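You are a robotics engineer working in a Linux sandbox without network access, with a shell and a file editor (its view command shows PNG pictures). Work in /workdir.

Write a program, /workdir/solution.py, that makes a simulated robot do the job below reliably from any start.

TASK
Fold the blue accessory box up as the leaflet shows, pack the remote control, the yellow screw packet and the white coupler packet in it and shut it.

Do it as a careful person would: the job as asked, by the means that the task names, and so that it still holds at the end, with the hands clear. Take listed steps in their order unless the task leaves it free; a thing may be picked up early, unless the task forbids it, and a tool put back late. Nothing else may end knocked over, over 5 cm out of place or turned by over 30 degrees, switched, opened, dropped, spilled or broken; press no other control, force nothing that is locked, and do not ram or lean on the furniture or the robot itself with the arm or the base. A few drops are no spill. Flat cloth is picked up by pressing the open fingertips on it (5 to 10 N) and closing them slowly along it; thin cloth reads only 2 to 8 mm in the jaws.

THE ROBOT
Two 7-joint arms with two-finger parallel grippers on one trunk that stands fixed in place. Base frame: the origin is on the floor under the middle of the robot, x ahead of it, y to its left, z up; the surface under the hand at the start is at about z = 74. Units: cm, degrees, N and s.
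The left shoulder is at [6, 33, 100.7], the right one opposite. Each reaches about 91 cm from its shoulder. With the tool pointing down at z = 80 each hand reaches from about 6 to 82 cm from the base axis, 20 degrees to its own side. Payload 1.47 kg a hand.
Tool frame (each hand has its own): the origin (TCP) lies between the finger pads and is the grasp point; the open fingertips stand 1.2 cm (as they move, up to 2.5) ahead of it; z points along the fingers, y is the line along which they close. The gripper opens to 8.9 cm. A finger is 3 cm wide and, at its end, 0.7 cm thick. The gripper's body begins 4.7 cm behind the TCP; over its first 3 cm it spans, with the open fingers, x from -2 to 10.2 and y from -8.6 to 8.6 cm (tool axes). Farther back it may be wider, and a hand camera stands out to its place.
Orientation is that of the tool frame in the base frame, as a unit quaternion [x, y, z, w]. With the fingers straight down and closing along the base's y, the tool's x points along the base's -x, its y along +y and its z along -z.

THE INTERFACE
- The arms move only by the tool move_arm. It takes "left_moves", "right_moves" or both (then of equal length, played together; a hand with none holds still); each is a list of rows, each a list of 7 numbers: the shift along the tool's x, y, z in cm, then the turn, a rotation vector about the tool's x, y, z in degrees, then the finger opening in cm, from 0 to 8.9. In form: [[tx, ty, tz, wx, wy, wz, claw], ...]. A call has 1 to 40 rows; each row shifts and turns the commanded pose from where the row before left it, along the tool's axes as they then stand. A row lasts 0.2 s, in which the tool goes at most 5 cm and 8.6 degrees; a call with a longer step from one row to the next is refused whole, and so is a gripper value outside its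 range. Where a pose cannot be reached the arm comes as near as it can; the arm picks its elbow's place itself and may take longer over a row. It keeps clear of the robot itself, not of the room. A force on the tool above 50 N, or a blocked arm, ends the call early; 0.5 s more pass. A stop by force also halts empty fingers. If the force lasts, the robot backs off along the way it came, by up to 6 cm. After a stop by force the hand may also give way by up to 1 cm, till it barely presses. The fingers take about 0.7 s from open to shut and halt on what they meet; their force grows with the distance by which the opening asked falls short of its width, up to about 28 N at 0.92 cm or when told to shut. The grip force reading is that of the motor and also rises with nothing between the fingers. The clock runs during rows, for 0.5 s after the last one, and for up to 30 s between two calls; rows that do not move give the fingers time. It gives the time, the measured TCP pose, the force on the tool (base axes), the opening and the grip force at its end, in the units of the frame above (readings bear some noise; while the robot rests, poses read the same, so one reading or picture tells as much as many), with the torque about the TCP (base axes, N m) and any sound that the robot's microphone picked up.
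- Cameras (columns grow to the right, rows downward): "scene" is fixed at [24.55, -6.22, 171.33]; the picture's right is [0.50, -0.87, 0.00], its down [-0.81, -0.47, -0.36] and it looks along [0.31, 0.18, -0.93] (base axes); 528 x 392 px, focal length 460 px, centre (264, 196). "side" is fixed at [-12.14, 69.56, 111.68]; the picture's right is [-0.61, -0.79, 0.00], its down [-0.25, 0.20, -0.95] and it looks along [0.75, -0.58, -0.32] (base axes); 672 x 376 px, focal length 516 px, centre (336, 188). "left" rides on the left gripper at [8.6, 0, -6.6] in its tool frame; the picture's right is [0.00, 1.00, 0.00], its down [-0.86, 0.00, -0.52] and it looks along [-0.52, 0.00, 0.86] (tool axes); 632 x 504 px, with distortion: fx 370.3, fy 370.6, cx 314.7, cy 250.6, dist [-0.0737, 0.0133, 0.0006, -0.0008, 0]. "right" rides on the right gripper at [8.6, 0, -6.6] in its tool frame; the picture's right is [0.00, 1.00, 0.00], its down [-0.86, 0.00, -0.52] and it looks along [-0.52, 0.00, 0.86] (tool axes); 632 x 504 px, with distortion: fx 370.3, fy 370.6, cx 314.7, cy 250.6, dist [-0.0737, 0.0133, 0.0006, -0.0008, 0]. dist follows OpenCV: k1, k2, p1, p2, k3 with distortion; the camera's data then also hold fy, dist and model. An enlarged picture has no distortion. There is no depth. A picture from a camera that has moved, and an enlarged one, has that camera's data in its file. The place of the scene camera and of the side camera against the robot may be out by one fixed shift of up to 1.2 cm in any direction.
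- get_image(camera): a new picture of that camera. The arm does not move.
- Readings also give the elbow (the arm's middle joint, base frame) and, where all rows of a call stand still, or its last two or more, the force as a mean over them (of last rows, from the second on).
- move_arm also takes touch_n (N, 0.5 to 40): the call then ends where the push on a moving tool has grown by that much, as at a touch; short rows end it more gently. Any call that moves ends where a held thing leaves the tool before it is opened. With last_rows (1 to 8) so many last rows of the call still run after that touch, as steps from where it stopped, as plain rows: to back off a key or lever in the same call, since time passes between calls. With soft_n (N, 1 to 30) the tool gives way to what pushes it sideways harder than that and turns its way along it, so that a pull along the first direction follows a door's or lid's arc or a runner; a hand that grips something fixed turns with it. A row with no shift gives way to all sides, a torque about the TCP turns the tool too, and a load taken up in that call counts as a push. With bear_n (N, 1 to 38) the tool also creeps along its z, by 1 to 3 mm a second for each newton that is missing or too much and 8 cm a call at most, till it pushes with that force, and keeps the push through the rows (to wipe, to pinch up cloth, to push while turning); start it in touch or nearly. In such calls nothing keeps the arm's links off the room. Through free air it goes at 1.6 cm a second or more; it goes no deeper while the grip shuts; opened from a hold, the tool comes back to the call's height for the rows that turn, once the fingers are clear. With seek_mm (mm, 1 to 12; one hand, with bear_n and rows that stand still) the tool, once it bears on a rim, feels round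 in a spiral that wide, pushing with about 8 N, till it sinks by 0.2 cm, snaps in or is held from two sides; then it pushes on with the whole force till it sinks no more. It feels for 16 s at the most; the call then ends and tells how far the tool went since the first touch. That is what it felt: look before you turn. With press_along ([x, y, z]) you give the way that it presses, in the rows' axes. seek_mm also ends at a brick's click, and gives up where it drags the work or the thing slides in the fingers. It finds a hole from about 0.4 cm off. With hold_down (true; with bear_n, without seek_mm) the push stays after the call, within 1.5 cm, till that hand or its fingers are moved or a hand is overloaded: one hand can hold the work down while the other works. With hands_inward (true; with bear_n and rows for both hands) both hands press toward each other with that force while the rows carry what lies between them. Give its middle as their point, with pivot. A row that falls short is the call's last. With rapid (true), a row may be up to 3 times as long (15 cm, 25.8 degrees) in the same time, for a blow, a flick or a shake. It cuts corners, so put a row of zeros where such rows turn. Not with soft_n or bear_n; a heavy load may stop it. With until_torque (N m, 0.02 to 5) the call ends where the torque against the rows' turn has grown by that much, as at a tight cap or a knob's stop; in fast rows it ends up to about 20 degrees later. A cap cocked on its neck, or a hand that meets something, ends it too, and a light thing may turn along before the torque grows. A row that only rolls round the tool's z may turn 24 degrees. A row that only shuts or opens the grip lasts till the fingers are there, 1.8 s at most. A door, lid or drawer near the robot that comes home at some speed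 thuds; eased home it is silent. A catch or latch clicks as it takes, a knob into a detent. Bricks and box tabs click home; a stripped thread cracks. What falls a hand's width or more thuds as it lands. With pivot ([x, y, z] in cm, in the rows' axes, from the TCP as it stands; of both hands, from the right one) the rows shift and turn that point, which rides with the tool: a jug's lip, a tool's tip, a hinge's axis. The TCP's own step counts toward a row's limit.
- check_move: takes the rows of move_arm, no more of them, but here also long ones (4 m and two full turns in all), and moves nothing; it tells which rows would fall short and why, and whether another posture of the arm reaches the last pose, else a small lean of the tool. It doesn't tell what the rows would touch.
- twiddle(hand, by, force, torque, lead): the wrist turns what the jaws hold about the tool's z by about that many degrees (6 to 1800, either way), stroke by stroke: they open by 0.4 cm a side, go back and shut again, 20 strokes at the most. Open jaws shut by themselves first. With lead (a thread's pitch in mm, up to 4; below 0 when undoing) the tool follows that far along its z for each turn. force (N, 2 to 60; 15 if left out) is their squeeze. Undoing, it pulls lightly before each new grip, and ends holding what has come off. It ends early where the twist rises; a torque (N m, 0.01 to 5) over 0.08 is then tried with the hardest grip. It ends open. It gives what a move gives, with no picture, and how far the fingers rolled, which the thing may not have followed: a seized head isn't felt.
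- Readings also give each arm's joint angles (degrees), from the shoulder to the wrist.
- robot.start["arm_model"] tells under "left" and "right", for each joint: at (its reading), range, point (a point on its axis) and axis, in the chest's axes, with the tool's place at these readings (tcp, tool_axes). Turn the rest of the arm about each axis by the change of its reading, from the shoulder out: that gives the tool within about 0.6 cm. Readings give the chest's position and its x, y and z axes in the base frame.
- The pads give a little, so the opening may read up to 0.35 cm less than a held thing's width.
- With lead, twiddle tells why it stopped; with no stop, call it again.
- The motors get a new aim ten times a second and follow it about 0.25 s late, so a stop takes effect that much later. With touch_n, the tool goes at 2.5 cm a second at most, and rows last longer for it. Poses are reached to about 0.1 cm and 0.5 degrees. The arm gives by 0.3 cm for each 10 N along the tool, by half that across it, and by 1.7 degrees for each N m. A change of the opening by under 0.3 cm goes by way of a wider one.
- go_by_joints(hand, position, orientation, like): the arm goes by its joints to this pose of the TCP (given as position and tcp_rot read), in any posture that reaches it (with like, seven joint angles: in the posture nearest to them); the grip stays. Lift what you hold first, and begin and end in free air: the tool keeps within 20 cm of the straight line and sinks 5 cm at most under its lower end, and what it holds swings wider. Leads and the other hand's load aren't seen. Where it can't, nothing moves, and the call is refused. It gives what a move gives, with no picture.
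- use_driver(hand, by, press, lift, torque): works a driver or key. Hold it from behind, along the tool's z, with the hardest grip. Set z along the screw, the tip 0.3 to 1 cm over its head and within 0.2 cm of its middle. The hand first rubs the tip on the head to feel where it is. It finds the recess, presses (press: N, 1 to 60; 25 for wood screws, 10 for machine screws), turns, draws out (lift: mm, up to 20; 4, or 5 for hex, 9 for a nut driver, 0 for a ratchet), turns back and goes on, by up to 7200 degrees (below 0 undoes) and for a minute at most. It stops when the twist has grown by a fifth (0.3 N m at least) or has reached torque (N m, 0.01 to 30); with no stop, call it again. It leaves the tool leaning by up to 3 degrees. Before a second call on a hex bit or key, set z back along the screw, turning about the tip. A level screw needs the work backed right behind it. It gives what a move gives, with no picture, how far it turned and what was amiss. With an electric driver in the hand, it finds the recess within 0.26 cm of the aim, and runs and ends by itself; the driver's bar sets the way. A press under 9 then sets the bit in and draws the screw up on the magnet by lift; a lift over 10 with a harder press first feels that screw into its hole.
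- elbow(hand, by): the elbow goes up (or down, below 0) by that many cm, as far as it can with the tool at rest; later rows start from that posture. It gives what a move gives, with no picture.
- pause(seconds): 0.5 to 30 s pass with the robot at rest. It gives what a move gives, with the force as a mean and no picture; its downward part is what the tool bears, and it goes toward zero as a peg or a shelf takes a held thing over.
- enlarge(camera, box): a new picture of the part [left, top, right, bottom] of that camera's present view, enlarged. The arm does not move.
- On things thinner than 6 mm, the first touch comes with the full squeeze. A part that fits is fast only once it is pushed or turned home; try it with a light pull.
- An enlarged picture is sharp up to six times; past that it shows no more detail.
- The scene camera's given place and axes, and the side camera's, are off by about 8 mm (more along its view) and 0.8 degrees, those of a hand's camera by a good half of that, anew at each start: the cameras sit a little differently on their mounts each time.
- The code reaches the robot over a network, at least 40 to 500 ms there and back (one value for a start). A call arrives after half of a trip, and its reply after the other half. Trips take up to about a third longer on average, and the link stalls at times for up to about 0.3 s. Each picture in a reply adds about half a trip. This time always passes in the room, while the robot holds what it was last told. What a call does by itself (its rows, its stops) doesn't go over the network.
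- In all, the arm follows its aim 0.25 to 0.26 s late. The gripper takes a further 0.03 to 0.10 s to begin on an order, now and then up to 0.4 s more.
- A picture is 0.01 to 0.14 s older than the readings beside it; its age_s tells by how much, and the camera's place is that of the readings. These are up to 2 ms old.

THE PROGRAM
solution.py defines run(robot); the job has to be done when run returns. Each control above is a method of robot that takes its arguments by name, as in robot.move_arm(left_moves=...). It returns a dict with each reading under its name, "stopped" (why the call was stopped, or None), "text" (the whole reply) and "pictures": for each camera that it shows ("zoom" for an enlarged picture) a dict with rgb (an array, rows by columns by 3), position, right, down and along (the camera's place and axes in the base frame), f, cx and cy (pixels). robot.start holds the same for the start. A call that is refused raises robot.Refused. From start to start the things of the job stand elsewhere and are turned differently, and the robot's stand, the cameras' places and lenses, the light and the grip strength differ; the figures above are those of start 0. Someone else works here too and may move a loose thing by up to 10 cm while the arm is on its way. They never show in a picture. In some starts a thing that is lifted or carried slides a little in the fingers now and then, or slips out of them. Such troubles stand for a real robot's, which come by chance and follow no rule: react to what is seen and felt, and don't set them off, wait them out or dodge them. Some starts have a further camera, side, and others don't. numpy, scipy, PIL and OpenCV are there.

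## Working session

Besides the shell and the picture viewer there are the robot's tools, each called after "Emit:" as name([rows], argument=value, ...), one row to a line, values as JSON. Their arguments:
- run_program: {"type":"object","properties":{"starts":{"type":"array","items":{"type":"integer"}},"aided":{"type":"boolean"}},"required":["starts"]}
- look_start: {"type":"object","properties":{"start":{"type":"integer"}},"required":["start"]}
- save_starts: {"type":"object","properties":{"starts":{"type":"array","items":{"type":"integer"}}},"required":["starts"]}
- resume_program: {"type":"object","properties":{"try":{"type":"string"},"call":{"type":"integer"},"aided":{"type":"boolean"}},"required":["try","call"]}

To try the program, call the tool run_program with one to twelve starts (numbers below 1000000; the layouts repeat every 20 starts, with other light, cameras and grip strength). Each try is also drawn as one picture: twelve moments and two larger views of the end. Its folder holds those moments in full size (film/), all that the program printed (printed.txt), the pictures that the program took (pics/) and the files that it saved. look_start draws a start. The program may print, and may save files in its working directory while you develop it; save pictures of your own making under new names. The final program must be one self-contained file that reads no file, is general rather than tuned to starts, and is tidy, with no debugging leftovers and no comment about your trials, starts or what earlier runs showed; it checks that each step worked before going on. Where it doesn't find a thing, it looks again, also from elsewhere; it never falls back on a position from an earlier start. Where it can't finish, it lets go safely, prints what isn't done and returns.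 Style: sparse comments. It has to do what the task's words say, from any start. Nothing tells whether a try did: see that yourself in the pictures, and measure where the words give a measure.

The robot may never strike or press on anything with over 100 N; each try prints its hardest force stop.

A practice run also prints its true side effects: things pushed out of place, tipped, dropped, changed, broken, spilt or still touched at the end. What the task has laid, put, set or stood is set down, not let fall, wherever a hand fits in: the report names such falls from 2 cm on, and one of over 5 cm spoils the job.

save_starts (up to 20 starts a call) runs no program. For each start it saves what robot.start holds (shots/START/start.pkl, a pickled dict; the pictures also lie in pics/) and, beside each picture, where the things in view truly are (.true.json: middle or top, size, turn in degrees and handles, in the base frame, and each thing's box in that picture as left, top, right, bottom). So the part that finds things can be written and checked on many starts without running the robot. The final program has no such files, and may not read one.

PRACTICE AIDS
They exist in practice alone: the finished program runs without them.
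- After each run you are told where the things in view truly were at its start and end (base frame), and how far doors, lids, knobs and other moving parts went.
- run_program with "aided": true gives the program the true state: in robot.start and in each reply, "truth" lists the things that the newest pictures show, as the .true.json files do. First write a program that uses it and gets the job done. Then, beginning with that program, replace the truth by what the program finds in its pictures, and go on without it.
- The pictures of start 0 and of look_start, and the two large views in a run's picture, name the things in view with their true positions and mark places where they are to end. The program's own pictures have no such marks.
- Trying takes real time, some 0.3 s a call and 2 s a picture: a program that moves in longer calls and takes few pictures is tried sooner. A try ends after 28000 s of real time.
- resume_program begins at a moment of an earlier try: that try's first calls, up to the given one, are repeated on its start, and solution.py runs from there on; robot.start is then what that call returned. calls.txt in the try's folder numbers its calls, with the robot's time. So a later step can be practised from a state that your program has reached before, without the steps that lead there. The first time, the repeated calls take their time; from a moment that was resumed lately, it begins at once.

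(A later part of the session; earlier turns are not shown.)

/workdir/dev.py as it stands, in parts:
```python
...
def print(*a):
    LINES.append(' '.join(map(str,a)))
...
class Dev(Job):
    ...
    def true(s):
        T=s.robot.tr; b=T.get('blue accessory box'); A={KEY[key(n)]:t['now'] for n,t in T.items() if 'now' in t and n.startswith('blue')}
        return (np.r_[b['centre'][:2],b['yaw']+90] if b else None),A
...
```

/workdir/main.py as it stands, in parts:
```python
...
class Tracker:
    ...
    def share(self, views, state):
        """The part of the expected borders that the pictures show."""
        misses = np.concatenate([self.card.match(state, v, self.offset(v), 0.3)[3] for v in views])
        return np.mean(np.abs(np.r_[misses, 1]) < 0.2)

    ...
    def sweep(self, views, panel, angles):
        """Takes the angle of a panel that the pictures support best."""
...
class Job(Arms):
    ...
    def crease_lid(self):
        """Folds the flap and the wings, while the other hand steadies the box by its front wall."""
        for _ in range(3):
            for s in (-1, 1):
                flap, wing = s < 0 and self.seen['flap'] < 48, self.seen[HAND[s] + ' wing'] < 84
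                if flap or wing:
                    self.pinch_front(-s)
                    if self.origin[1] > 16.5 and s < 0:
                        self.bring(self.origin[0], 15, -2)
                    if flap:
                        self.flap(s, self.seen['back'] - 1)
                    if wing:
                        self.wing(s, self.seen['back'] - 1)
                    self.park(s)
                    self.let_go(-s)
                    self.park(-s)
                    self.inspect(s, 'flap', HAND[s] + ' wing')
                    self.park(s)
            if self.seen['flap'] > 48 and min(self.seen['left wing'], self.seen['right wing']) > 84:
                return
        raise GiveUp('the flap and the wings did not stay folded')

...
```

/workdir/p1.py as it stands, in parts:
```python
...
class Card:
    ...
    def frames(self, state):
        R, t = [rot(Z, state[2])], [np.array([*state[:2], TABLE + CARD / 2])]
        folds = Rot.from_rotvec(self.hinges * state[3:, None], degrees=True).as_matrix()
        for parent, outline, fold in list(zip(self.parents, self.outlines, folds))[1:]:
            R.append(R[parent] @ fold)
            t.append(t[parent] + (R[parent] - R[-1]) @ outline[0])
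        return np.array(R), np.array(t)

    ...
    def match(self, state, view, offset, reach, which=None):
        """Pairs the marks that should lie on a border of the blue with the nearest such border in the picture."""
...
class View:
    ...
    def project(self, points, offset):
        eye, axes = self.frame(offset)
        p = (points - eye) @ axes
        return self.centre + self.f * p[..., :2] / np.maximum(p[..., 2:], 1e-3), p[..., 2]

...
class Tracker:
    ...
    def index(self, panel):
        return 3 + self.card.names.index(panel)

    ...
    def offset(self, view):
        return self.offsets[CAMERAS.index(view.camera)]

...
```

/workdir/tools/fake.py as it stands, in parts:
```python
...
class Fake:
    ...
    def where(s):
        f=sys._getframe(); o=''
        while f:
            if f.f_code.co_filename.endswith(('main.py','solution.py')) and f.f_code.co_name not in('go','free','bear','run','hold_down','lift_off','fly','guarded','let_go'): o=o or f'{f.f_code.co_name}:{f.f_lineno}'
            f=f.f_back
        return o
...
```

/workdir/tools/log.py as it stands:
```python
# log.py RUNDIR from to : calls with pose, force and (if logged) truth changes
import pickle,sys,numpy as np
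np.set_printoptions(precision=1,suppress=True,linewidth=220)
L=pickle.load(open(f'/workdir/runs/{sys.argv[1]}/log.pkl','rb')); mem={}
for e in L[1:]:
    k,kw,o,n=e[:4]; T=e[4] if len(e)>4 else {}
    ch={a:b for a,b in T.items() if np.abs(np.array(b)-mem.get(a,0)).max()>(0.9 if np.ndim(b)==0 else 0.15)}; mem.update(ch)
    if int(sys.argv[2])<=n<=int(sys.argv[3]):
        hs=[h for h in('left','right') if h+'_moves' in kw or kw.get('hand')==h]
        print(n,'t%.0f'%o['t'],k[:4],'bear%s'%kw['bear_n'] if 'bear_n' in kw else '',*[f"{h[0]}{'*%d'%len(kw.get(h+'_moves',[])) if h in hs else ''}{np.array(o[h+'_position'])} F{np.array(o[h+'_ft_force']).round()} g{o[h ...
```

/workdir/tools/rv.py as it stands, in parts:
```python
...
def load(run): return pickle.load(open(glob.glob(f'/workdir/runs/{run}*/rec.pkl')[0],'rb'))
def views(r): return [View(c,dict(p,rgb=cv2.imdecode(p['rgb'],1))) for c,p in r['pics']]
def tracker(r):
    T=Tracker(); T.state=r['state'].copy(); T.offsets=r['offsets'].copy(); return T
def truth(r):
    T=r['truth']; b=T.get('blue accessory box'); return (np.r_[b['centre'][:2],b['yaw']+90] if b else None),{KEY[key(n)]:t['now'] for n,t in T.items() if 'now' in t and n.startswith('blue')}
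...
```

```bash
cd /workdir && ls runs/049_start3; grep -l thud runs/04*/dbg.txt | while read f; do echo $f; grep -B2 -A4 thud $f | cut -c1-170; done; python - <<'E'
import json,numpy as np
for n in range(20):
    T={}
    for c in('scene','side','left','right'):
        t=json.load(open(f'shots/{n}/pics/000_{c}.true.json')); T.update({x['name']:x for x in (t if isinstance(t,list) else t['things'])})
    if n==0:
        for k,v in T.items():
            if 'centre' in v: print(k,v.get('centre'),v.get('size'),v.get('yaw'))
    print(n,[(k[:9],np.round(v['centre'][:2]).astype(int).tolist(),v.get('yaw')) for k,v in T.items() if 'centre' in v])
E
```

```text
calls.txt
dbg.txt
film
film.png
log.pkl
pics
printed.txt
rec.pkl
solution.py
runs/048_start18/dbg.txt
[192] found: yel e[-0.2 -0.   0.  -0.5]
[195] gripped: r[ 19.3 -31.2   2.2] F[-0. -0. -0.] g4.60 26N  box[0.2 0.1 0.8]
   >> 196 heard: thud stopped in row 17 (right hand): the held thing left the tool
[198] stowed: yel NONE[42.3 -1.7 74.  -4. ]
[201] goods: yel e[-0.4  0.1  1.   0.5]
[203] found: yel e[-0.2 -0.1  0.   0.5]
[206] gripped: r[  0.  -26.9   1. ] F[-0.  1.  3.] g3.65 0N  box[0.2 0.1 0.8]
runs/048_start9/dbg.txt
[198] found: whi e[ 0.   0.1  0.  -0.5]
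[201] gripped: r[ 34.5 -36.4   2.5] F[-0. -0. -0.] g4.30 27N 
   >> 202 heard: thud stopped in row 13 (right hand): the held thing left the tool
[204] stowed: whi NONE[ 74.  -19.7  75.   68. ]
[207] goods: whi e[ 0.   0.2  0.  -0.5]
[209] found: whi e[0.  0.1 0.  0.5]
[212] gripped: r[ 29.4 -34.8   3.3] F[-0. -2. 14.] g3.47 9N 
runs/049_start13/dbg.txt
[195] found: whi e[ 0.   0.1  0.  -0.5]
[198] gripped: r[ 22.7 -42.8   1.9] F[ 0.  0. -0.] g4.10 23N 
   >> 199 heard: thud stopped in row 15 (right hand): the held thing left the tool
[201] stowed: whi NONE[ 54.9 -21.4  74.    0. ] tilt8
[204] goods: whi e[-0.2  0.2  1.  -0.5] tilt8
[206] found: whi e[-0.   0.1  0.   0.5] tilt8
[209] gripped: r[ 11.4 -35.7   1. ] F[ 0. -0.  0.] g4.19 22N 
runs/049_start3/dbg.txt
[215] found: yel e[0.1 0.1 0.  0.5]
[218] gripped: r[ 19.  -23.6   2.2] F[ 0. -0. -0.] g4.60 22N 
   >> 219 heard: thud stopped in row 30 (right hand): the held thing left the tool
[221] stowed: yel NONE[ 40.5   6.6  74.  176. ]
[224] goods: yel e[-0.1 -0.1  1.   0.5]
[226] found: yel e[0.2 0.1 0.  0.5]
[230] found: yel NONE[ 40.1   6.2  74.  173. ]
blue accessory box [38.7, 15.6, 74.1] [19.6, 12.3, 0.3] -89.0
remote control [59.8, -2.4, 75.8] [4.0, 11.0, 1.6] -82.0
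yellow screw packet [60.9, -9.7, 75.8] [4.6, 7.0, 1.6] -82.0
white coupler packet [62.0, -17.1, 75.8] [4.2, 8.4, 1.7] -82.0
blue accessory box left outer wall [38.4, 29.1, 74.1] None None
blue accessory box back wall [48.5, 15.8, 74.1] None None
blue accessory box left back ear [48.1, 28.1, 74.1] None None
blue accessory box left wall top [38.3, 33.1, 74.1] None None
blue accessory box front wall [28.9, 15.4, 74.1] None None
blue accessory box left front ear [28.7, 27.7, 74.1] None None
blue accessory box left inner wall [38.2, 37.0, 74.1] None None
blue accessory box lid [58.1, 16.0, 74.1] None None
blue accessory box right inner wall [39.1, -5.8, 74.1] None None
blue accessory box left lid wing [57.9, 27.5, 74.1] None None
red t-shirt [37.0, -37.0, 77.3] None None
0 [('blue acce', [39, 16], -89.0), ('remote co', [60, -2], -82.0), ('yellow sc', [61, -10], -82.0), ('white cou', [62, -17], -82.0), ('blue acce', [38, 29], None), ('blue acce', [48, 16], None), ('blue acce', [48, 28], None), ('blue acce', [38, 33], None), ('blue acce', [29, 15], None), ('blue acce', [29, 28], None), ('blue acce', [38, 37], None), ('blue acce', [58, 16], None), ('blue acce', [39, -6], None), ('blue acce', [58, 28], None), ('red t-shi', [37, -37], None)]
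1 [('blue acce', [41, 16], -85.0), ('remote co', [72, -8], -171.0), ('yellow sc', [64, -10], -171.0), ('white cou', [57, -11], -171.0), ('red t-shi', [42, -37], None), ('blue acce', [40, 29], None), ('blue acce', [51, 16], None), ('blue acce', [43, -6], None), ('blue acce', [31, 15], None), ('blue acce', [50, 29], None), ('blue acce', [40, 33], None), ('blue acce', [30, 27], None), ('grey wash', [43, -38], -90.0), ('blue acce', [42, -2], None), ('blue acce', [39, 37], None)]
2 [('blue acce', [49, 8], -87.0), ('remote co', [65, -12], -89.0), ('yellow sc', [65, -20], -89.0), ('white cou', [66, -27], -89.0), ('blue acce', [39, 20], None), ('blue acce', [48, 21], None), ('blue acce', [39, 7], None), ('blue acce', [48, 25], None), ('blue acce', [48, 29], None), ('blue acce', [50, -14], None), ('blue acce', [58, 20], None), ('blue acce', [59, 8], None), ('blue acce', [50, -10], None), ('blue acce', [40, -5], None), ('red t-shi', [47, -47], None)]
3 [('blue acce', [35, 18], -74.0), ('remote co', [68, -3], 178.0), ('yellow sc', [61, -3], 178.0), ('white cou', [54, -3], 178.0), ('blue acce', [41, 33], None), ('blue acce', [31, 31], None), ('blue acce', [44, 21], None), ('blue acce', [30, 35], None), ('blue acce', [29, 39], None), ('red t-shi', [37, -32], None), ('blue acce', [22, 28], None), ('blue acce', [50, 34], None), ('blue acce', [25, 16], None), ('blue acce', [53, 24], None), ('grey wash', [38, -33], -90.0)]
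4 [('blue acce', [36, 15], -90.0), ('remote co', [56, -8], -90.0), ('yellow sc', [56, -16], -90.0), ('white cou', [56, -23], -90.0), ('blue acce', [55, 26], None), ('blue acce', [64, 15], None), ('blue acce', [55, 15], None), ('blue acce', [45, 27], None), ('box leafl', [82, 10], -90.0), ('blue acce', [45, 15], None), ('blue acce', [55, 4], None), ('blue acce', [36, 28], None), ('blue acce', [45, 3], None), ('blue acce', [36, 32], None), ('red t-shi', [37, -42], None)]
5 [('blue acce', [34, 22], -68.0), ('remote co', [58, 2], -85.0), ('yellow sc', [59, -5], -85.0), ('white cou', [59, -12], -85.0), ('blue acce', [42, 2], None), ('goods boa', [58, -5], -85.0), ('blue acce', [41, 5], None), ('blue acce', [43, 25], None), ('blue acce', [39, 9], None), ('blue acce', [48, 14], None), ('blue acce', [39, 36], None), ('blue acce', [52, 29], None), ('blue acce', [30, 6], None), ('blue acce', [29, 34], None), ('blue acce', [25, 18], None)]
6 [('blue acce', [47, 23], -74.0), ('remote co', [73, 8], -85.0), ('yellow sc', [74, 0], -85.0), ('white cou', [75, -7], -85.0), ('red t-shi', [52, -27], None), ('grey wash', [53, -28], -90.0), ('blue acce', [53, 2], None), ('blue acce', [35, 32], None), ('blue acce', [38, 20], None), ('blue acce', [52, 6], None), ('blue acce', [41, 8], None), ('blue acce', [44, 36], None), ('blue acce', [42, 40], None), ('blue acce', [51, 10], None), ('blue acce', [41, 43], None)]
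7 [('blue acce', [42, 27], -87.0), ('remote co', [61, 2], -90.0), ('yellow sc', [61, -6], -90.0), ('white cou', [61, -13], -90.0), ('blue acce', [52, 27], None), ('blue acce', [51, 40], None), ('blue acce', [41, 40], None), ('blue acce', [32, 26], None), ('blue acce', [52, 15], None), ('blue acce', [61, 28], None), ('blue acce', [43, 13], None), ('blue acce', [41, 44], None), ('blue acce', [32, 38], None), ('blue acce', [61, 39], None), ('blue acce', [33, 14], None)]
8 [('blue acce', [48, 27], -94.0), ('remote co', [66, 2], -90.0), ('yellow sc', [66, -6], -90.0), ('white cou', [66, -13], -90.0), ('blue acce', [39, 27], None), ('blue acce', [39, 40], None), ('blue acce', [49, 40], None), ('blue acce', [58, 26], None), ('blue acce', [49, 44], None), ('blue acce', [38, 15], None), ('blue acce', [47, 13], None), ('blue acce', [59, 38], None), ('blue acce', [50, 48], None), ('blue acce', [57, 14], None), ('blue acce', [47, 9], None)]
9 [('blue acce', [53, 10], -93.0), ('remote co', [65, -19], -8.0), ('yellow sc', [72, -20], -8.0), ('white cou', [80, -21], -8.0), ('blue acce', [64, 22], None), ('blue acce', [54, 23], None), ('blue acce', [63, 9], None), ('blue acce', [54, 27], None), ('blue acce', [73, 20], None), ('blue acce', [54, 31], None), ('blue acce', [73, 9], None), ('blue acce', [44, 23], None), ('blue acce', [52, -12], None), ('blue acce', [52, -8], None), ('blue acce', [44, 10], None)]
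10 [('blue acce', [36, 19], -80.0), ('remote co', [56, -3], -90.0), ('yellow sc', [56, -11], -90.0), ('white cou', [56, -18], -90.0), ('blue acce', [46, 21], None), ('blue acce', [48, 9], None), ('blue acce', [39, 6], None), ('blue acce', [56, 22], None), ('blue acce', [44, 33], None), ('blue acce', [27, 17], None), ('blue acce', [58, 11], None), ('blue acce', [40, 2], None), ('blue acce', [34, 32], None), ('blue acce', [29, 5], None), ('blue acce', [54, 34], None)]
11 [('blue acce', [48, 17], -85.0), ('remote co', [66, -8], -90.0), ('yellow sc', [66, -16], -90.0), ('white cou', [66, -23], -90.0), ('blue acce', [38, 16], None), ('blue acce', [39, 4], None), ('blue acce', [37, 28], None), ('blue acce', [49, 3], None), ('blue acce', [47, 30], None), ('blue acce', [58, 18], None), ('blue acce', [50, -1], None), ('blue acce', [46, 34], None), ('blue acce', [59, 5], None), ('blue acce', [56, 30], None), ('blue acce', [50, -5], None)]
12 [('blue acce', [46, 20], -104.0), ('remote co', [61, -3], -90.0), ('yellow sc', [61, -11], -90.0), ('white cou', [61, -18], -90.0), ('blue acce', [37, 23], None), ('red t-shi', [42, -37], None), ('blue acce', [34, 11], None), ('blue acce', [43, 7], None), ('blue acce', [40, 34], None), ('blue acce', [56, 18], None), ('blue acce', [49, 33], None), ('goods boa', [60, -11], -90.0), ('grey wash', [43, -38], -90.0), ('blue acce', [42, 3], None), ('blue acce', [52, 6], None)]
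13 [('blue acce', [48, 12], -99.0), ('remote co', [66, -13], -90.0), ('yellow sc', [66, -21], -90.0), ('white cou', [66, -28], -90.0), ('blue acce', [38, 13], None), ('blue acce', [40, 25], None), ('blue acce', [50, 25], None), ('blue acce', [57, 10], None), ('blue acce', [36, 1], None), ('blue acce', [50, 29], None), ('blue acce', [46, -2], None), ('blue acce', [59, 22], None), ('blue acce', [44, -9], None), ('blue acce', [51, 33], None), ('blue acce', [55, -2], None)]
14 [('blue acce', [43, 7], -75.0), ('remote co', [66, -13], -92.0), ('yellow sc', [65, -20], -92.0), ('white cou', [65, -28], -92.0), ('red t-shi', [47, -47], None), ('grey wash', [48, -48], -90.0), ('goods boa', [64, -20], -92.0), ('blue acce', [53, 10], None), ('blue acce', [49, -13], None), ('blue acce', [40, 20], None), ('blue acce', [49, 22], None), ('blue acce', [34, 5], None), ('blue acce', [38, 24], None), ('blue acce', [31, 17], None), ('blue acce', [48, -10], None)]
15 [('blue acce', [42, 23], -101.0), ('remote co', [59, -6], 2.0), ('yellow sc', [66, -6], 2.0), ('white cou', [74, -6], 2.0), ('blue acce', [63, 30], None), ('blue acce', [54, 33], None), ('blue acce', [61, 19], None), ('blue acce', [52, 21], None), ('blue acce', [45, 36], None), ('blue acce', [46, 40], None), ('blue acce', [70, 18], None), ('blue acce', [46, 44], None), ('blue acce', [38, 2], None), ('box leafl', [88, 22], -90.0), ('blue acce', [59, 8], None)]
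16 [('blue acce', [46, 15], -101.0), ('remote co', [69, -8], -88.0), ('yellow sc', [69, -15], -88.0), ('white cou', [70, -23], -88.0), ('red t-shi', [47, -42], None), ('blue acce', [36, 17], None), ('grey wash', [48, -43], -90.0), ('blue acce', [39, 29], None), ('blue acce', [48, 28], None), ('blue acce', [49, 32], None), ('blue acce', [56, 13], None), ('blue acce', [58, 25], None), ('blue acce', [34, 5], None), ('blue acce', [50, 36], None), ('blue acce', [43, 2], None)]
17 [('blue acce', [40, 15], -84.0), ('remote co', [56, -11], 13.0), ('yellow sc', [64, -9], 13.0), ('white cou', [71, -8], 13.0), ('blue acce', [49, 28], None), ('blue acce', [50, 16], None), ('blue acce', [39, 28], None), ('blue acce', [38, 32], None), ('blue acce', [58, 28], None), ('blue acce', [60, 17], None), ('blue acce', [38, 36], None), ('blue acce', [29, 26], None), ('blue acce', [31, 14], None), ('blue acce', [51, 4], None), ('blue acce', [42, -6], None)]
18 [('blue acce', [37, 17], -76.0), ('remote co', [60, 2], -93.0), ('yellow sc', [59, -5], -93.0), ('white cou', [59, -13], -93.0), ('blue acce', [53, 33], None), ('blue acce', [56, 22], None), ('blue acce', [65, 24], None), ('blue acce', [43, 32], None), ('blue acce', [46, 20], None), ('blue acce', [42, -3], None), ('blue acce', [41, 0], None), ('blue acce', [58, 11], None), ('goods boa', [58, -5], -93.0), ('blue acce', [34, 30], None), ('blue acce', [40, 4], None)]
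19 [('blue acce', [44, 15], -77.0), ('remote co', [69, -10], -95.0), ('yellow sc', [69, -17], -95.0), ('white cou', [68, -25], -95.0), ('blue acce', [54, 17], None), ('blue acce', [63, 20], None), ('blue acce', [50, 29], None), ('blue acce', [60, 31], None), ('blue acce', [66, 8], None), ('blue acce', [56, 5], None), ('blue acce', [72, 22], None), ('blue acce', [41, 28], None), ('blue acce', [40, 32], None), ('blue acce', [47, 2], None), ('blue acce', [34, 13], None)]
```

```bash
cd /workdir && python tools/log.py 049_start3 186 190 b | cut -c1-260; python tools/log.py 049_start4 25 29 | cut -c1-200;  python tools/log.py 049_start1 25 29 | cut -c1-200; cat tools/ts.py
```

```text
186 t446 move  l[39.9 23.3 78. ] F[ 0.  0. -0.] g0.9 r*29[ 40.2 -30.2 103.8] F[-0.  0.  1.] g3.0 
187 t448 go_b  l[39.9 23.3 78. ] F[ 0.  0. -0.] g0.9 r*0[ 40. -30. 103.] F[ 0. -0.  0.] g3.0 
188 t450 move  l*10[40.  24.3 78. ] F[-0.  0. -1.] g0.9 r*10[ 38.9 -15.4  95.5] F[ 1. -1. -0.] g0.0  blu=[42.1 14.2 77.4 -2.  15. ]
189 t453 move  l[40.1 24.4 78. ] F[-1.  0. -1.] g0.9 r*8[ 39.2 -12.1  79.3] F[ 1. -0. -1.] g0.0 stopped in row 8 (right hand): the force on the tool passed  blu=[42.2 14.2 77.5 -2.  16. ]
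190 t455 move  l*9[40.  23.3 78. ] F[-0.  1.  0.] g0.9 r*9[38.9 -3.7 86.5] F[-0. -1. -0.] g0.0  blu=[42.1 13.6 75.  -2.   2. ] riw=6 rwt=7 row=57
26 t54 move  r*6[20.7  7.3 77.2] F[-0. -0. -0.] g0.0 
27 t56 move bear4 r*9[20.7  7.4 75.7] F[-1.  0.  0.] g0.0 
28 t58 move  r*6[20.8  7.3 75.8] F[-15.  -1.   2.] g0.0 
29 t61 move  r*14[24.2  7.4 81.2] F[0. 0. 0.] g0.0 
26 t54 move  r*6[27.   6.7 77.2] F[-0. -0. -1.] g0.0 
27 t56 move bear4 r*9[26.9  6.7 76.7] F[-1. -1.  4.] g0.0 
28 t58 move  r*7[27.8  6.8 76.7] F[-9. -1.  6.] g0.0 
29 t61 move  r*14[30.2  6.9 81.7] F[-13.  -5.   7.] g0.0  fw=44
# sweep variants on recorded looks
import sys; sys.path.insert(0,'/workdir/tools'); from rv import *
import multiprocessing as mp
def cases():
    for f in sorted(glob.glob('/workdir/runs/0*/rec.pkl')):
        run=f.split('/')[-2]
        if int(run[:3])<int(os.environ.get('FROM',47)): continue
        for r in pickle.load(open(f,'rb')):
            if r['tag']=='look' and r['extra'] and 'lid' not in r['extra']: yield run,r
def one(c):
    run,r=c; P,A=truth(r); V=views(r); O=[]
    for panel in r['extra']:
        if panel not in A: continue
        T=tracker(r); riders=[T.card.names.index(panel)]
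        for i,p in enumerate(T.card.parents): riders+=[i]*(p in riders)
        an=np.arange(0,125,3); M=[]
        for a in an:
            T[panel]=a; M.append([T.card.match(T.state,v,T.offset(v),0.4,np.isin(T.card.owner,riders))[3] for v in V])
        O.append((run,r['n'],panel,A[panel],r['prior'][T.index(panel)],M))
    return O
if __name__=='__main__':
    O=sum(mp.Pool(2).map(one,list(cases())),[]); pickle.dump(O,open('/tmp/sw.pkl','wb')); print(len(O))
```

```bash
cd /workdir && python - <<'E'
import json,numpy as np
for n in range(20):
    T={}
    for c in('scene','side','left','right'):
        t=json.load(open(f'shots/{n}/pics/000_{c}.true.json')); T.update({x['name']:x for x in (t if isinstance(t,list) else t['things'])})
    b=T['blue accessory box']['centre']
    print(n,b[:2],[(k[:14],v.get('centre') or v.get('top'),v.get('size')) for k,v in T.items() if not k.startswith(('blue acc','remote','yellow s','white c','box l','goods'))])
E
grep -c "passed its limit" runs/04[89]*/dbg.txt; grep "passed its limit" runs/04[89]*/dbg.txt | cut -c1-100
```

```text
0 [38.7, 15.6] [('red t-shirt', [37.0, -37.0, 77.3], None)]
1 [41.1, 15.6] [('red t-shirt', [42.0, -37.0, 77.3], None), ('grey washing b', [43.0, -37.6, 76.0], [30.0, 27.5, 4.0])]
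2 [48.9, 7.8] [('red t-shirt', [47.0, -47.0, 77.3], None)]
3 [34.6, 18.3] [('red t-shirt', [37.0, -32.0, 77.3], None), ('grey washing b', [38.0, -32.6, 76.0], [30.0, 27.5, 4.0])]
4 [35.6, 15.0] [('red t-shirt', [37.0, -42.0, 77.3], None)]
5 [34.3, 21.5] []
6 [47.3, 22.7] [('red t-shirt', [52.0, -27.0, 77.3], None), ('grey washing b', [53.0, -27.6, 76.0], [30.0, 27.5, 4.0])]
7 [42.0, 26.8] []
8 [48.3, 26.6] []
9 [53.2, 9.9] []
10 [36.5, 18.9] []
11 [47.9, 16.6] []
12 [46.1, 20.2] [('red t-shirt', [42.0, -37.0, 77.3], None), ('grey washing b', [43.0, -37.6, 76.0], [30.0, 27.5, 4.0])]
13 [47.6, 11.8] []
14 [43.1, 7.4] [('red t-shirt', [47.0, -47.0, 77.3], None), ('grey washing b', [48.0, -47.6, 76.0], [30.0, 27.5, 4.0])]
15 [42.2, 22.9] []
16 [46.0, 14.9] [('red t-shirt', [47.0, -42.0, 77.3], None), ('grey washing b', [48.0, -42.6, 76.0], [30.0, 27.5, 4.0])]
17 [40.3, 14.9] []
18 [36.8, 17.4] []
19 [44.0, 15.1] []
runs/048_start0/dbg.txt:0
runs/048_start12/dbg.txt:0
runs/048_start14/dbg.txt:0
runs/048_start18/dbg.txt:0
runs/048_start2/dbg.txt:0
runs/048_start5/dbg.txt:0
runs/048_start7/dbg.txt:0
runs/048_start9/dbg.txt:0
runs/049_start1/dbg.txt:0
runs/049_start10/dbg.txt:0
runs/049_start11/dbg.txt:0
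runs/049_start13/dbg.txt:0
runs/049_start3/dbg.txt:1
runs/049_start4/dbg.txt:0
runs/049_start6/dbg.txt:0
runs/049_start8/dbg.txt:0
runs/049_start3/dbg.txt:   >> 189 stopped in row 8 (right hand): the force on the tool passed its li
```

View /workdir/runs/049_start3/film.png

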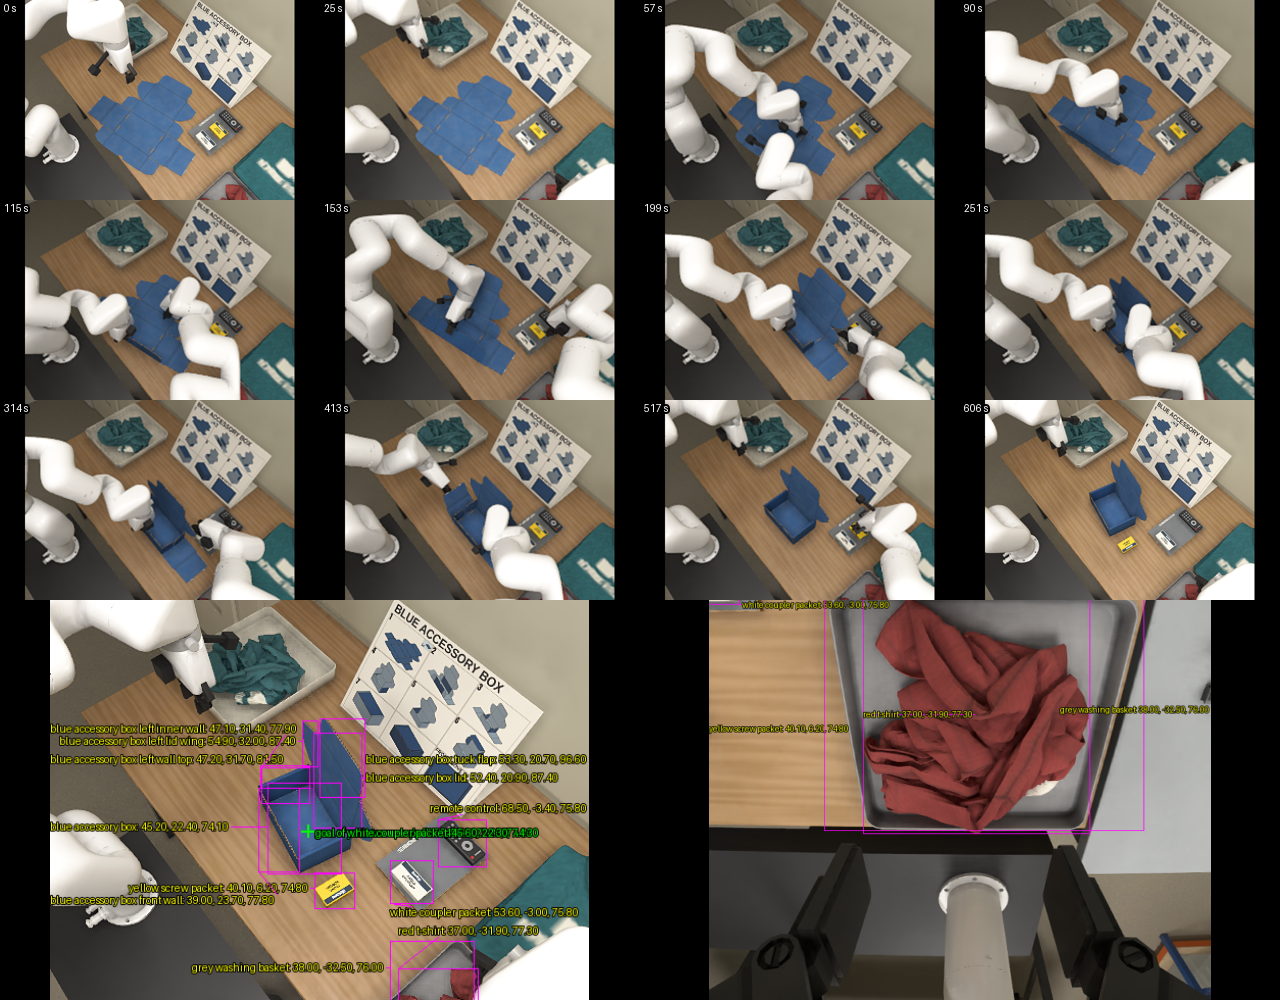

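```bash
cd /workdir && cat tools/rv.py | head -40; COLS=2 python tools/rv.py 049_start11 170 180
```

```text
# replay recorded looks offline: rv.py RUN [n ...] draws overlays to /tmp/m.png
import sys,glob,pickle,time; sys.path.insert(0,'/workdir')
from dev import *; from builtins import print
def load(run): return pickle.load(open(glob.glob(f'/workdir/runs/{run}*/rec.pkl')[0],'rb'))
def views(r): return [View(c,dict(p,rgb=cv2.imdecode(p['rgb'],1))) for c,p in r['pics']]
def tracker(r):
    T=Tracker(); T.state=r['state'].copy(); T.offsets=r['offsets'].copy(); return T
def truth(r):
    T=r['truth']; b=T.get('blue accessory box'); return (np.r_[b['centre'][:2],b['yaw']+90] if b else None),{KEY[key(n)]:t['now'] for n,t in T.items() if 'now' in t and n.startswith('blue')}
def draw(T,v,k=1):
    im=cv2.resize(np.uint8(np.clip(v.rgb[...,::-1],0,255)),None,fx=k,fy=k,interpolation=cv2.INTER_CUBIC); o=T.offset(v)
    px,d=v.project(T.card.points(T.state),o)
    for p in px[d>5]:
        if abs(p).max()<5000: cv2.circle(im,tuple(np.int32(((p+.5)*k-.5)*16)),4,(255,0,255),-1,cv2.LINE_AA,4)
    i,n,q,m=T.card.match(T.state,v,o,0.3)
    for p,e in zip(px[i],m[np.isfinite(m)]): cv2.circle(im,tuple(np.int32(((p+.5)*k-.5)*16)),20,(0,255,0) if abs(e)<.08 else (0,255,255) if abs(e)<.16 else (0,0,255),-1,cv2.LINE_AA,4)
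    return im
def sheet(ims,cols=3,w=600,h=480,f='/tmp/m.png'):
    o=[]
    for i in ims:
        k=min(w/i.shape[1],h/i.shape[0]); i=cv2.resize(i,None,fx=k,fy=k,interpolation=cv2.INTER_AREA)[:h,:w]; o.append(np.pad(i,((0,h-i.shape[0]),(0,w-i.shape[1]),(0,0))))
    o+=[o[0]*0]*(-len(o)%cols); cv2.imwrite(f,np.vstack([np.hstack(o[i:i+cols]) for i in range(0,len(o),cols)]))
if __name__=='__main__':
    R=load(sys.argv[1]); ims=[]
    for r in R:
        if str(r['n']) in sys.argv[2:]:
            for v in views(r):
                im=draw(tracker(r),v) if not os.environ.get('RAW') else np.uint8(v.rgb[...,::-1]).copy(); cv2.putText(im,f"{r['n']} {v.camera}",(5,20),0,0.7,(0,255,255),2); ims.append(im)
    sheet(ims,int(os.environ.get('COLS',3)))
```

View /tmp/m.png

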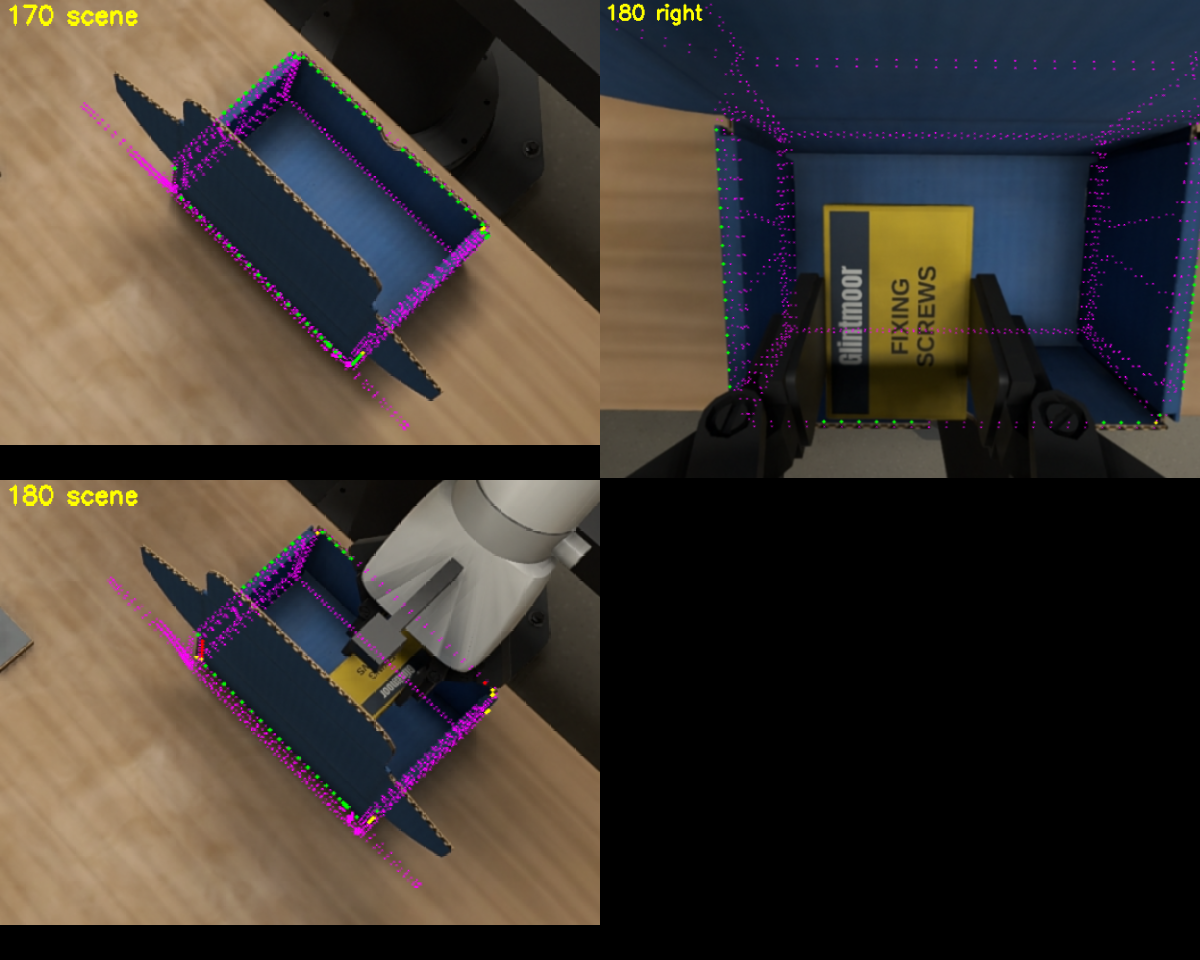

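```bash
cd /workdir && cp p1.py tools/p1_ctx9.py && cp p3.py tools/p3_ctx9.py && nproc && cat > tools/ts.py <<'E'
# sweep variants on recorded looks: edge support and silhouette cover over fine angles, from the true state of the other panels perturbed
import sys; sys.path.insert(0,'/workdir/tools'); from rv import *
import multiprocessing as mp
def cases():
    for f in sorted(glob.glob('/workdir/runs/0*/rec.pkl')):
        run=f.split('/')[-2]
        if int(run[:3])<int(os.environ.get('FROM',48)): continue
        for r in pickle.load(open(f,'rb')):
            if r['tag']=='look' and r['extra'] and not(run=='049_start11' and r['n']>170): yield run,r
def cover(T,v):
    m=np.zeros(v.blue.shape,np.uint8)
    for o,R,t in zip(T.card.outlines,*T.card.frames(T.state)):
        px,d=v.project(o@R.T+t,T.offset(v))
        if d.min()>3: cv2.fillConvexPoly(m,np.int32(px*16),1,shift=4)
    k=(v.project(np.r_[T.state[:2],TABLE+5],T.offset(v))[1]/v.f)**2; b=v.blue[m>0]>0
    return b.sum()*k,(~b).sum()*k
def one(c):
    run,r=c; P,A=truth(r); V=views(r); O=[]
    for panel in r['extra']:
        if panel not in A and not(panel=='back' and r['n']>150): continue
        T=tracker(r); riders=[T.card.names.index(panel)]
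        for i,p in enumerate(T.card.parents): riders+=[i]*(p in riders)
        if run=='049_start11' and r['n']==170: T['lid']=r['prior'][T.index('lid')]; T['flap']=r['prior'][T.index('flap')]
        an=np.arange(0,125,1 if panel in('back','lid') else 3); M=[]; C=[]
        for a in an:
            T[panel]=a; M.append(np.concatenate([T.card.match(T.state,v,T.offset(v),0.4,np.isin(T.card.owner,riders))[3] for v in V])); C.append(np.sum([cover(T,v) for v in V],0))
        O.append((run,r['n'],panel,A.get(panel,86),r['prior'][T.index(panel)],an,M,np.array(C)))
    return O
if __name__=='__main__':
    O=sum(mp.Pool(2).map(one,list(cases())),[]); pickle.dump(O,open('/tmp/sw.pkl','wb')); print(len(O))
E
export OMP_NUM_THREADS=1 OPENBLAS_NUM_THREADS=1; time python tools/ts.py && cat > /tmp/ev.py <<'E'
import pickle,numpy as np
O=pickle.load(open('/tmp/sw.pkl','rb'))
for pen,w,miss in [(0.35,0,0),(0.2,0,0),(0.35,0.3,0.3),(0.35,0.5,0.5),(0.35,1,0.3),(0.35,1,0.5),(0.35,1,1),(0.2,0.5,0.3),(0.2,0.5,0.5),(0.2,0.3,1)]:
    m=[]
    for run,n,panel,true,prior,an,M,C in O:
        s=np.array([(np.clip(1-(x/.3)**2,0,1)-pen).sum() for x in M])+w*(C[:,0]-miss*C[:,1])
        ok=abs(an-true)<(4 if panel in('back','lid') else 9)
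        if ok.any(): m.append((s[ok].max()-s[~ok].max(),run[2:].replace('start',''),n,panel,true,an[~ok][s[~ok].argmax()]))
    m.sort(); print(pen,w,miss,'neg',sum(x[0]<0 for x in m),'<3:',sum(x[0]<3 for x in m),len(m),[f'{x[0]:.1f} {x[1]}:{x[2]} {x[3]} {x[4]:.0f}>{x[5]}' for x in m[:4]])
E
python /tmp/ev.py
```

```text
2
249
0.35 0 0 neg 9 <3: 19 249 ['-104.0 8_12:220 back 86>70', '-103.5 8_5:215 back 86>70', '-95.7 8_12:178 back 86>74', '-89.3 8_5:173 back 86>71']
0.2 0 0 neg 7 <3: 19 249 ['-105.3 8_5:215 back 86>70', '-104.4 8_12:220 back 86>70', '-96.0 8_12:178 back 86>74', '-90.0 8_5:173 back 86>71']
0.35 0.3 0.3 neg 9 <3: 18 249 ['-150.9 8_12:220 back 86>70', '-144.5 8_5:215 back 86>70', '-129.5 8_12:178 back 86>74', '-127.2 8_5:173 back 86>71']
0.35 0.5 0.5 neg 10 <3: 17 249 ['-182.8 8_12:220 back 86>70', '-173.4 8_5:215 back 86>70', '-152.7 8_12:178 back 86>74', '-152.5 8_5:173 back 86>72']
0.35 1 0.3 neg 10 <3: 16 249 ['-259.6 8_12:220 back 86>70', '-240.3 8_5:215 back 86>70', '-211.5 8_5:173 back 86>72', '-208.4 8_12:178 back 86>74']
0.35 1 0.5 neg 10 <3: 16 249 ['-261.3 8_12:220 back 86>70', '-243.2 8_5:215 back 86>70', '-214.8 8_5:173 back 86>72', '-209.7 8_12:178 back 86>74']
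0.35 1 1 neg 11 <3: 17 249 ['-265.6 8_12:220 back 86>70', '-250.6 8_5:215 back 86>70', '-223.0 8_5:173 back 86>72', '-212.9 8_12:178 back 86>74']
0.2 0.5 0.3 neg 6 <3: 17 249 ['-182.4 8_12:220 back 86>70', '-173.7 8_5:215 back 86>70', '-152.4 8_12:178 back 86>74', '-151.8 8_5:173 back 86>72']
0.2 0.5 0.5 neg 6 <3: 17 249 ['-183.3 8_12:220 back 86>70', '-175.2 8_5:215 back 86>70', '-153.4 8_5:173 back 86>72', '-153.0 8_12:178 back 86>74']
0.2 0.3 1 neg 6 <3: 17 249 ['-153.2 8_12:220 back 86>70', '-149.4 8_5:215 back 86>70', '-131.2 8_12:178 back 86>74', '-130.9 8_5:173 back 86>72']
real	2m45.818s
user	5m10.782s
sys	0m1.529s
```

```bash
cd /workdir && sed -i "s/^        s=np.array/        if run in('048_start12','048_start5') and n>150 and panel=='back': continue\n        s=np.array/; s/m\[:4\]/m[:9]/" /tmp/ev.py && sed -i 's/for pen,w,miss in .*/for pen,w,miss in [(0.35,0,0),(0.2,0,0),(0.1,0,0),(0.2,0.5,0.3),(0.2,0.3,1),(0.1,0.5,0.5)]:/' /tmp/ev.py && python /tmp/ev.py; python - <<'E'
import pickle,numpy as np
O=pickle.load(open('/tmp/sw.pkl','rb'))
for run,n,panel,true,prior,an,M,C in O:
    if run=='049_start11' and n==170:
        s=np.array([(np.clip(1-(x/.3)**2,0,1)-.35).sum() for x in M]); print(prior,dict(zip(an[70:95],s[70:95].round())))
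E
```

```text
0.35 0 0 neg 5 <3: 15 237 ['-35.7 8_18:339 flap -7>54', '-10.9 8_18:339 lid 55>41', '-0.6 8_7:297 flap 94>105', '-0.4 9_13:338 flap 95>120', '-0.2 9_10:317 flap 95>114', '0.0 8_9:325 flap 96>120', '0.1 8_9:283 right wing 90>27', '0.2 8_18:357 front 90>114', '0.4 8_18:374 front 90>108']
0.2 0 0 neg 3 <3: 15 237 ['-36.5 8_18:339 flap -7>54', '-10.7 8_7:297 lid 83>37', '-9.3 8_18:339 lid 55>41', '0.5 8_18:357 front 90>114', '0.6 8_9:283 right wing 90>27', '0.6 8_0:127 left back ear 80>90', '0.6 8_9:325 flap 96>108', '0.9 8_18:374 front 90>108', '0.9 9_10:317 flap 95>105']
0.1 0 0 neg 10 <3: 23 237 ['-37.0 8_18:339 flap -7>54', '-32.0 8_7:297 lid 83>37', '-9.8 8_18:339 lid 55>46', '-8.8 8_9:325 lid 84>31', '-5.3 9_13:338 lid 82>43', '-4.1 9_10:317 lid 82>43', '-2.2 8_7:253 right wing 88>69', '-2.1 8_9:283 right wing 90>54', '-1.9 8_0:295 lid 83>46']
0.2 0.5 0.3 neg 2 <3: 13 237 ['-31.5 8_18:339 flap -7>54', '-11.8 8_18:339 lid 55>41', '0.5 8_18:357 front 90>114', '0.5 8_0:127 left back ear 80>90', '0.6 8_9:325 flap 96>108', '0.9 8_18:374 front 90>108', '0.9 9_10:317 flap 95>105', '1.1 8_7:297 flap 94>105', '1.2 8_9:283 right wing 90>39']
0.2 0.3 1 neg 2 <3: 13 237 ['-22.3 8_18:339 flap -7>54', '-21.2 8_18:339 lid 55>106', '0.4 8_9:283 right wing 90>39', '0.5 8_0:127 left back ear 80>90', '0.5 8_18:357 front 90>114', '0.6 8_9:325 flap 96>108', '0.9 8_18:374 front 90>108', '0.9 9_10:317 flap 95>105', '1.1 8_7:297 flap 94>105']
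0.1 0.5 0.5 neg 6 <3: 15 237 ['-26.7 8_18:339 flap -7>54', '-12.4 8_18:339 lid 55>41', '-8.9 8_7:297 lid 83>37', '-2.5 8_9:283 right wing 90>54', '-1.9 8_7:253 right wing 88>69', '-0.3 9_10:294 right wing 90>51', '0.4 8_9:325 flap 96>108', '0.5 8_0:127 left back ear 80>90', '0.7 8_18:357 front 90>114']
85.44293366946864 {np.int64(70): np.float64(-31.0), np.int64(71): np.float64(-32.0), np.int64(72): np.float64(-32.0), np.int64(73): np.float64(-26.0), np.int64(74): np.float64(-20.0), np.int64(75): np.float64(-14.0), np.int64(76): np.float64(2.0), np.int64(77): np.float64(-16.0), np.int64(78): np.float64(-21.0), np.int64(79): np.float64(-25.0), np.int64(80): np.float64(-24.0), np.int64(81): np.float64(-26.0), np.int64(82): np.float64(-26.0), np.int64(83): np.float64(-22.0), np.int64(84): np.float64(-23.0), np.int64(85): np.float64(-9.0), np.int64(86): np.float64(44.0), np.int64(87): np.float64(39.0), np.int64(88): np.float64(-15.0), np.int64(89): np.float64(-21.0), np.int64(90): np.float64(-22.0), np.int64(91): np.float64(-23.0), np.int64(92): np.float64(-23.0), np.int64(93): np.float64(-25.0), np.int64(94): np.float64(-26.0)}
```

```bash
cd /workdir && cat > /tmp/a.py <<'E'
import sys; sys.path.insert(0,'/workdir/tools'); from rv import *
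r=[r for r in load('049_start11') if r['n']==170 and r['tag']=='look'][0]
T=tracker(r); V=views(r); T.state=r['prior'].copy()
show=lambda:print(T.state[:3].round(2),{k:round(T[k],1) for k in('front','back','lid','flap','left wing','right wing')},T.share(V,T.state))
show(); print(truth(r))
sp=np.r_[1.5,1.5,3,np.where(T.state[3:],8,2)]
for i,n in enumerate(T.card.names):
    if n.split()[-1] in('outer','rim','inner','ear'): sp[3+i]=0
T.fit(V,sp,1.5); show()
T.sweep(V,'back',range(0,125,3)); show(); T.fit(V,sp,.6); show()
print([ (k,round(r['state'][T.index(k)],1)) for k in('front','back','lid','flap')])
E
python /tmp/a.py
```

```text
[42.36 14.73  0.  ] {'front': np.float64(85.4), 'back': np.float64(85.4), 'lid': np.float64(-1.9), 'flap': np.float64(0.1), 'left wing': np.float64(-1.5), 'right wing': np.float64(-1.5)} 0.53
(array([42.6, 14.7,  0. ]), {'left wing': -1.3, 'left rim': 87.2, 'left front ear': 89.5, 'left outer': 89.6, 'left inner': 92.3, 'left back ear': 89.5, 'flap': 0.1, 'lid': -0.8, 'right wing': -1.1})
[42.55 14.62  0.47] {'front': np.float64(87.1), 'back': np.float64(85.3), 'lid': np.float64(-0.7), 'flap': np.float64(0.4), 'left wing': np.float64(-1.0), 'right wing': np.float64(-1.2)} 0.88
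[42.55 14.62  0.47] {'front': np.float64(87.1), 'back': np.float64(75.0), 'lid': np.float64(-0.7), 'flap': np.float64(0.4), 'left wing': np.float64(-1.0), 'right wing': np.float64(-1.2)} 0.3617021276595745
[42.67 14.62  0.47] {'front': np.float64(86.3), 'back': np.float64(74.5), 'lid': np.float64(-0.5), 'flap': np.float64(0.7), 'left wing': np.float64(-1.1), 'right wing': np.float64(-1.2)} 0.4868421052631579
[('front', np.float64(86.3)), ('back', np.float64(74.5)), ('lid', np.float64(-0.5)), ('flap', np.float64(0.7))]
```

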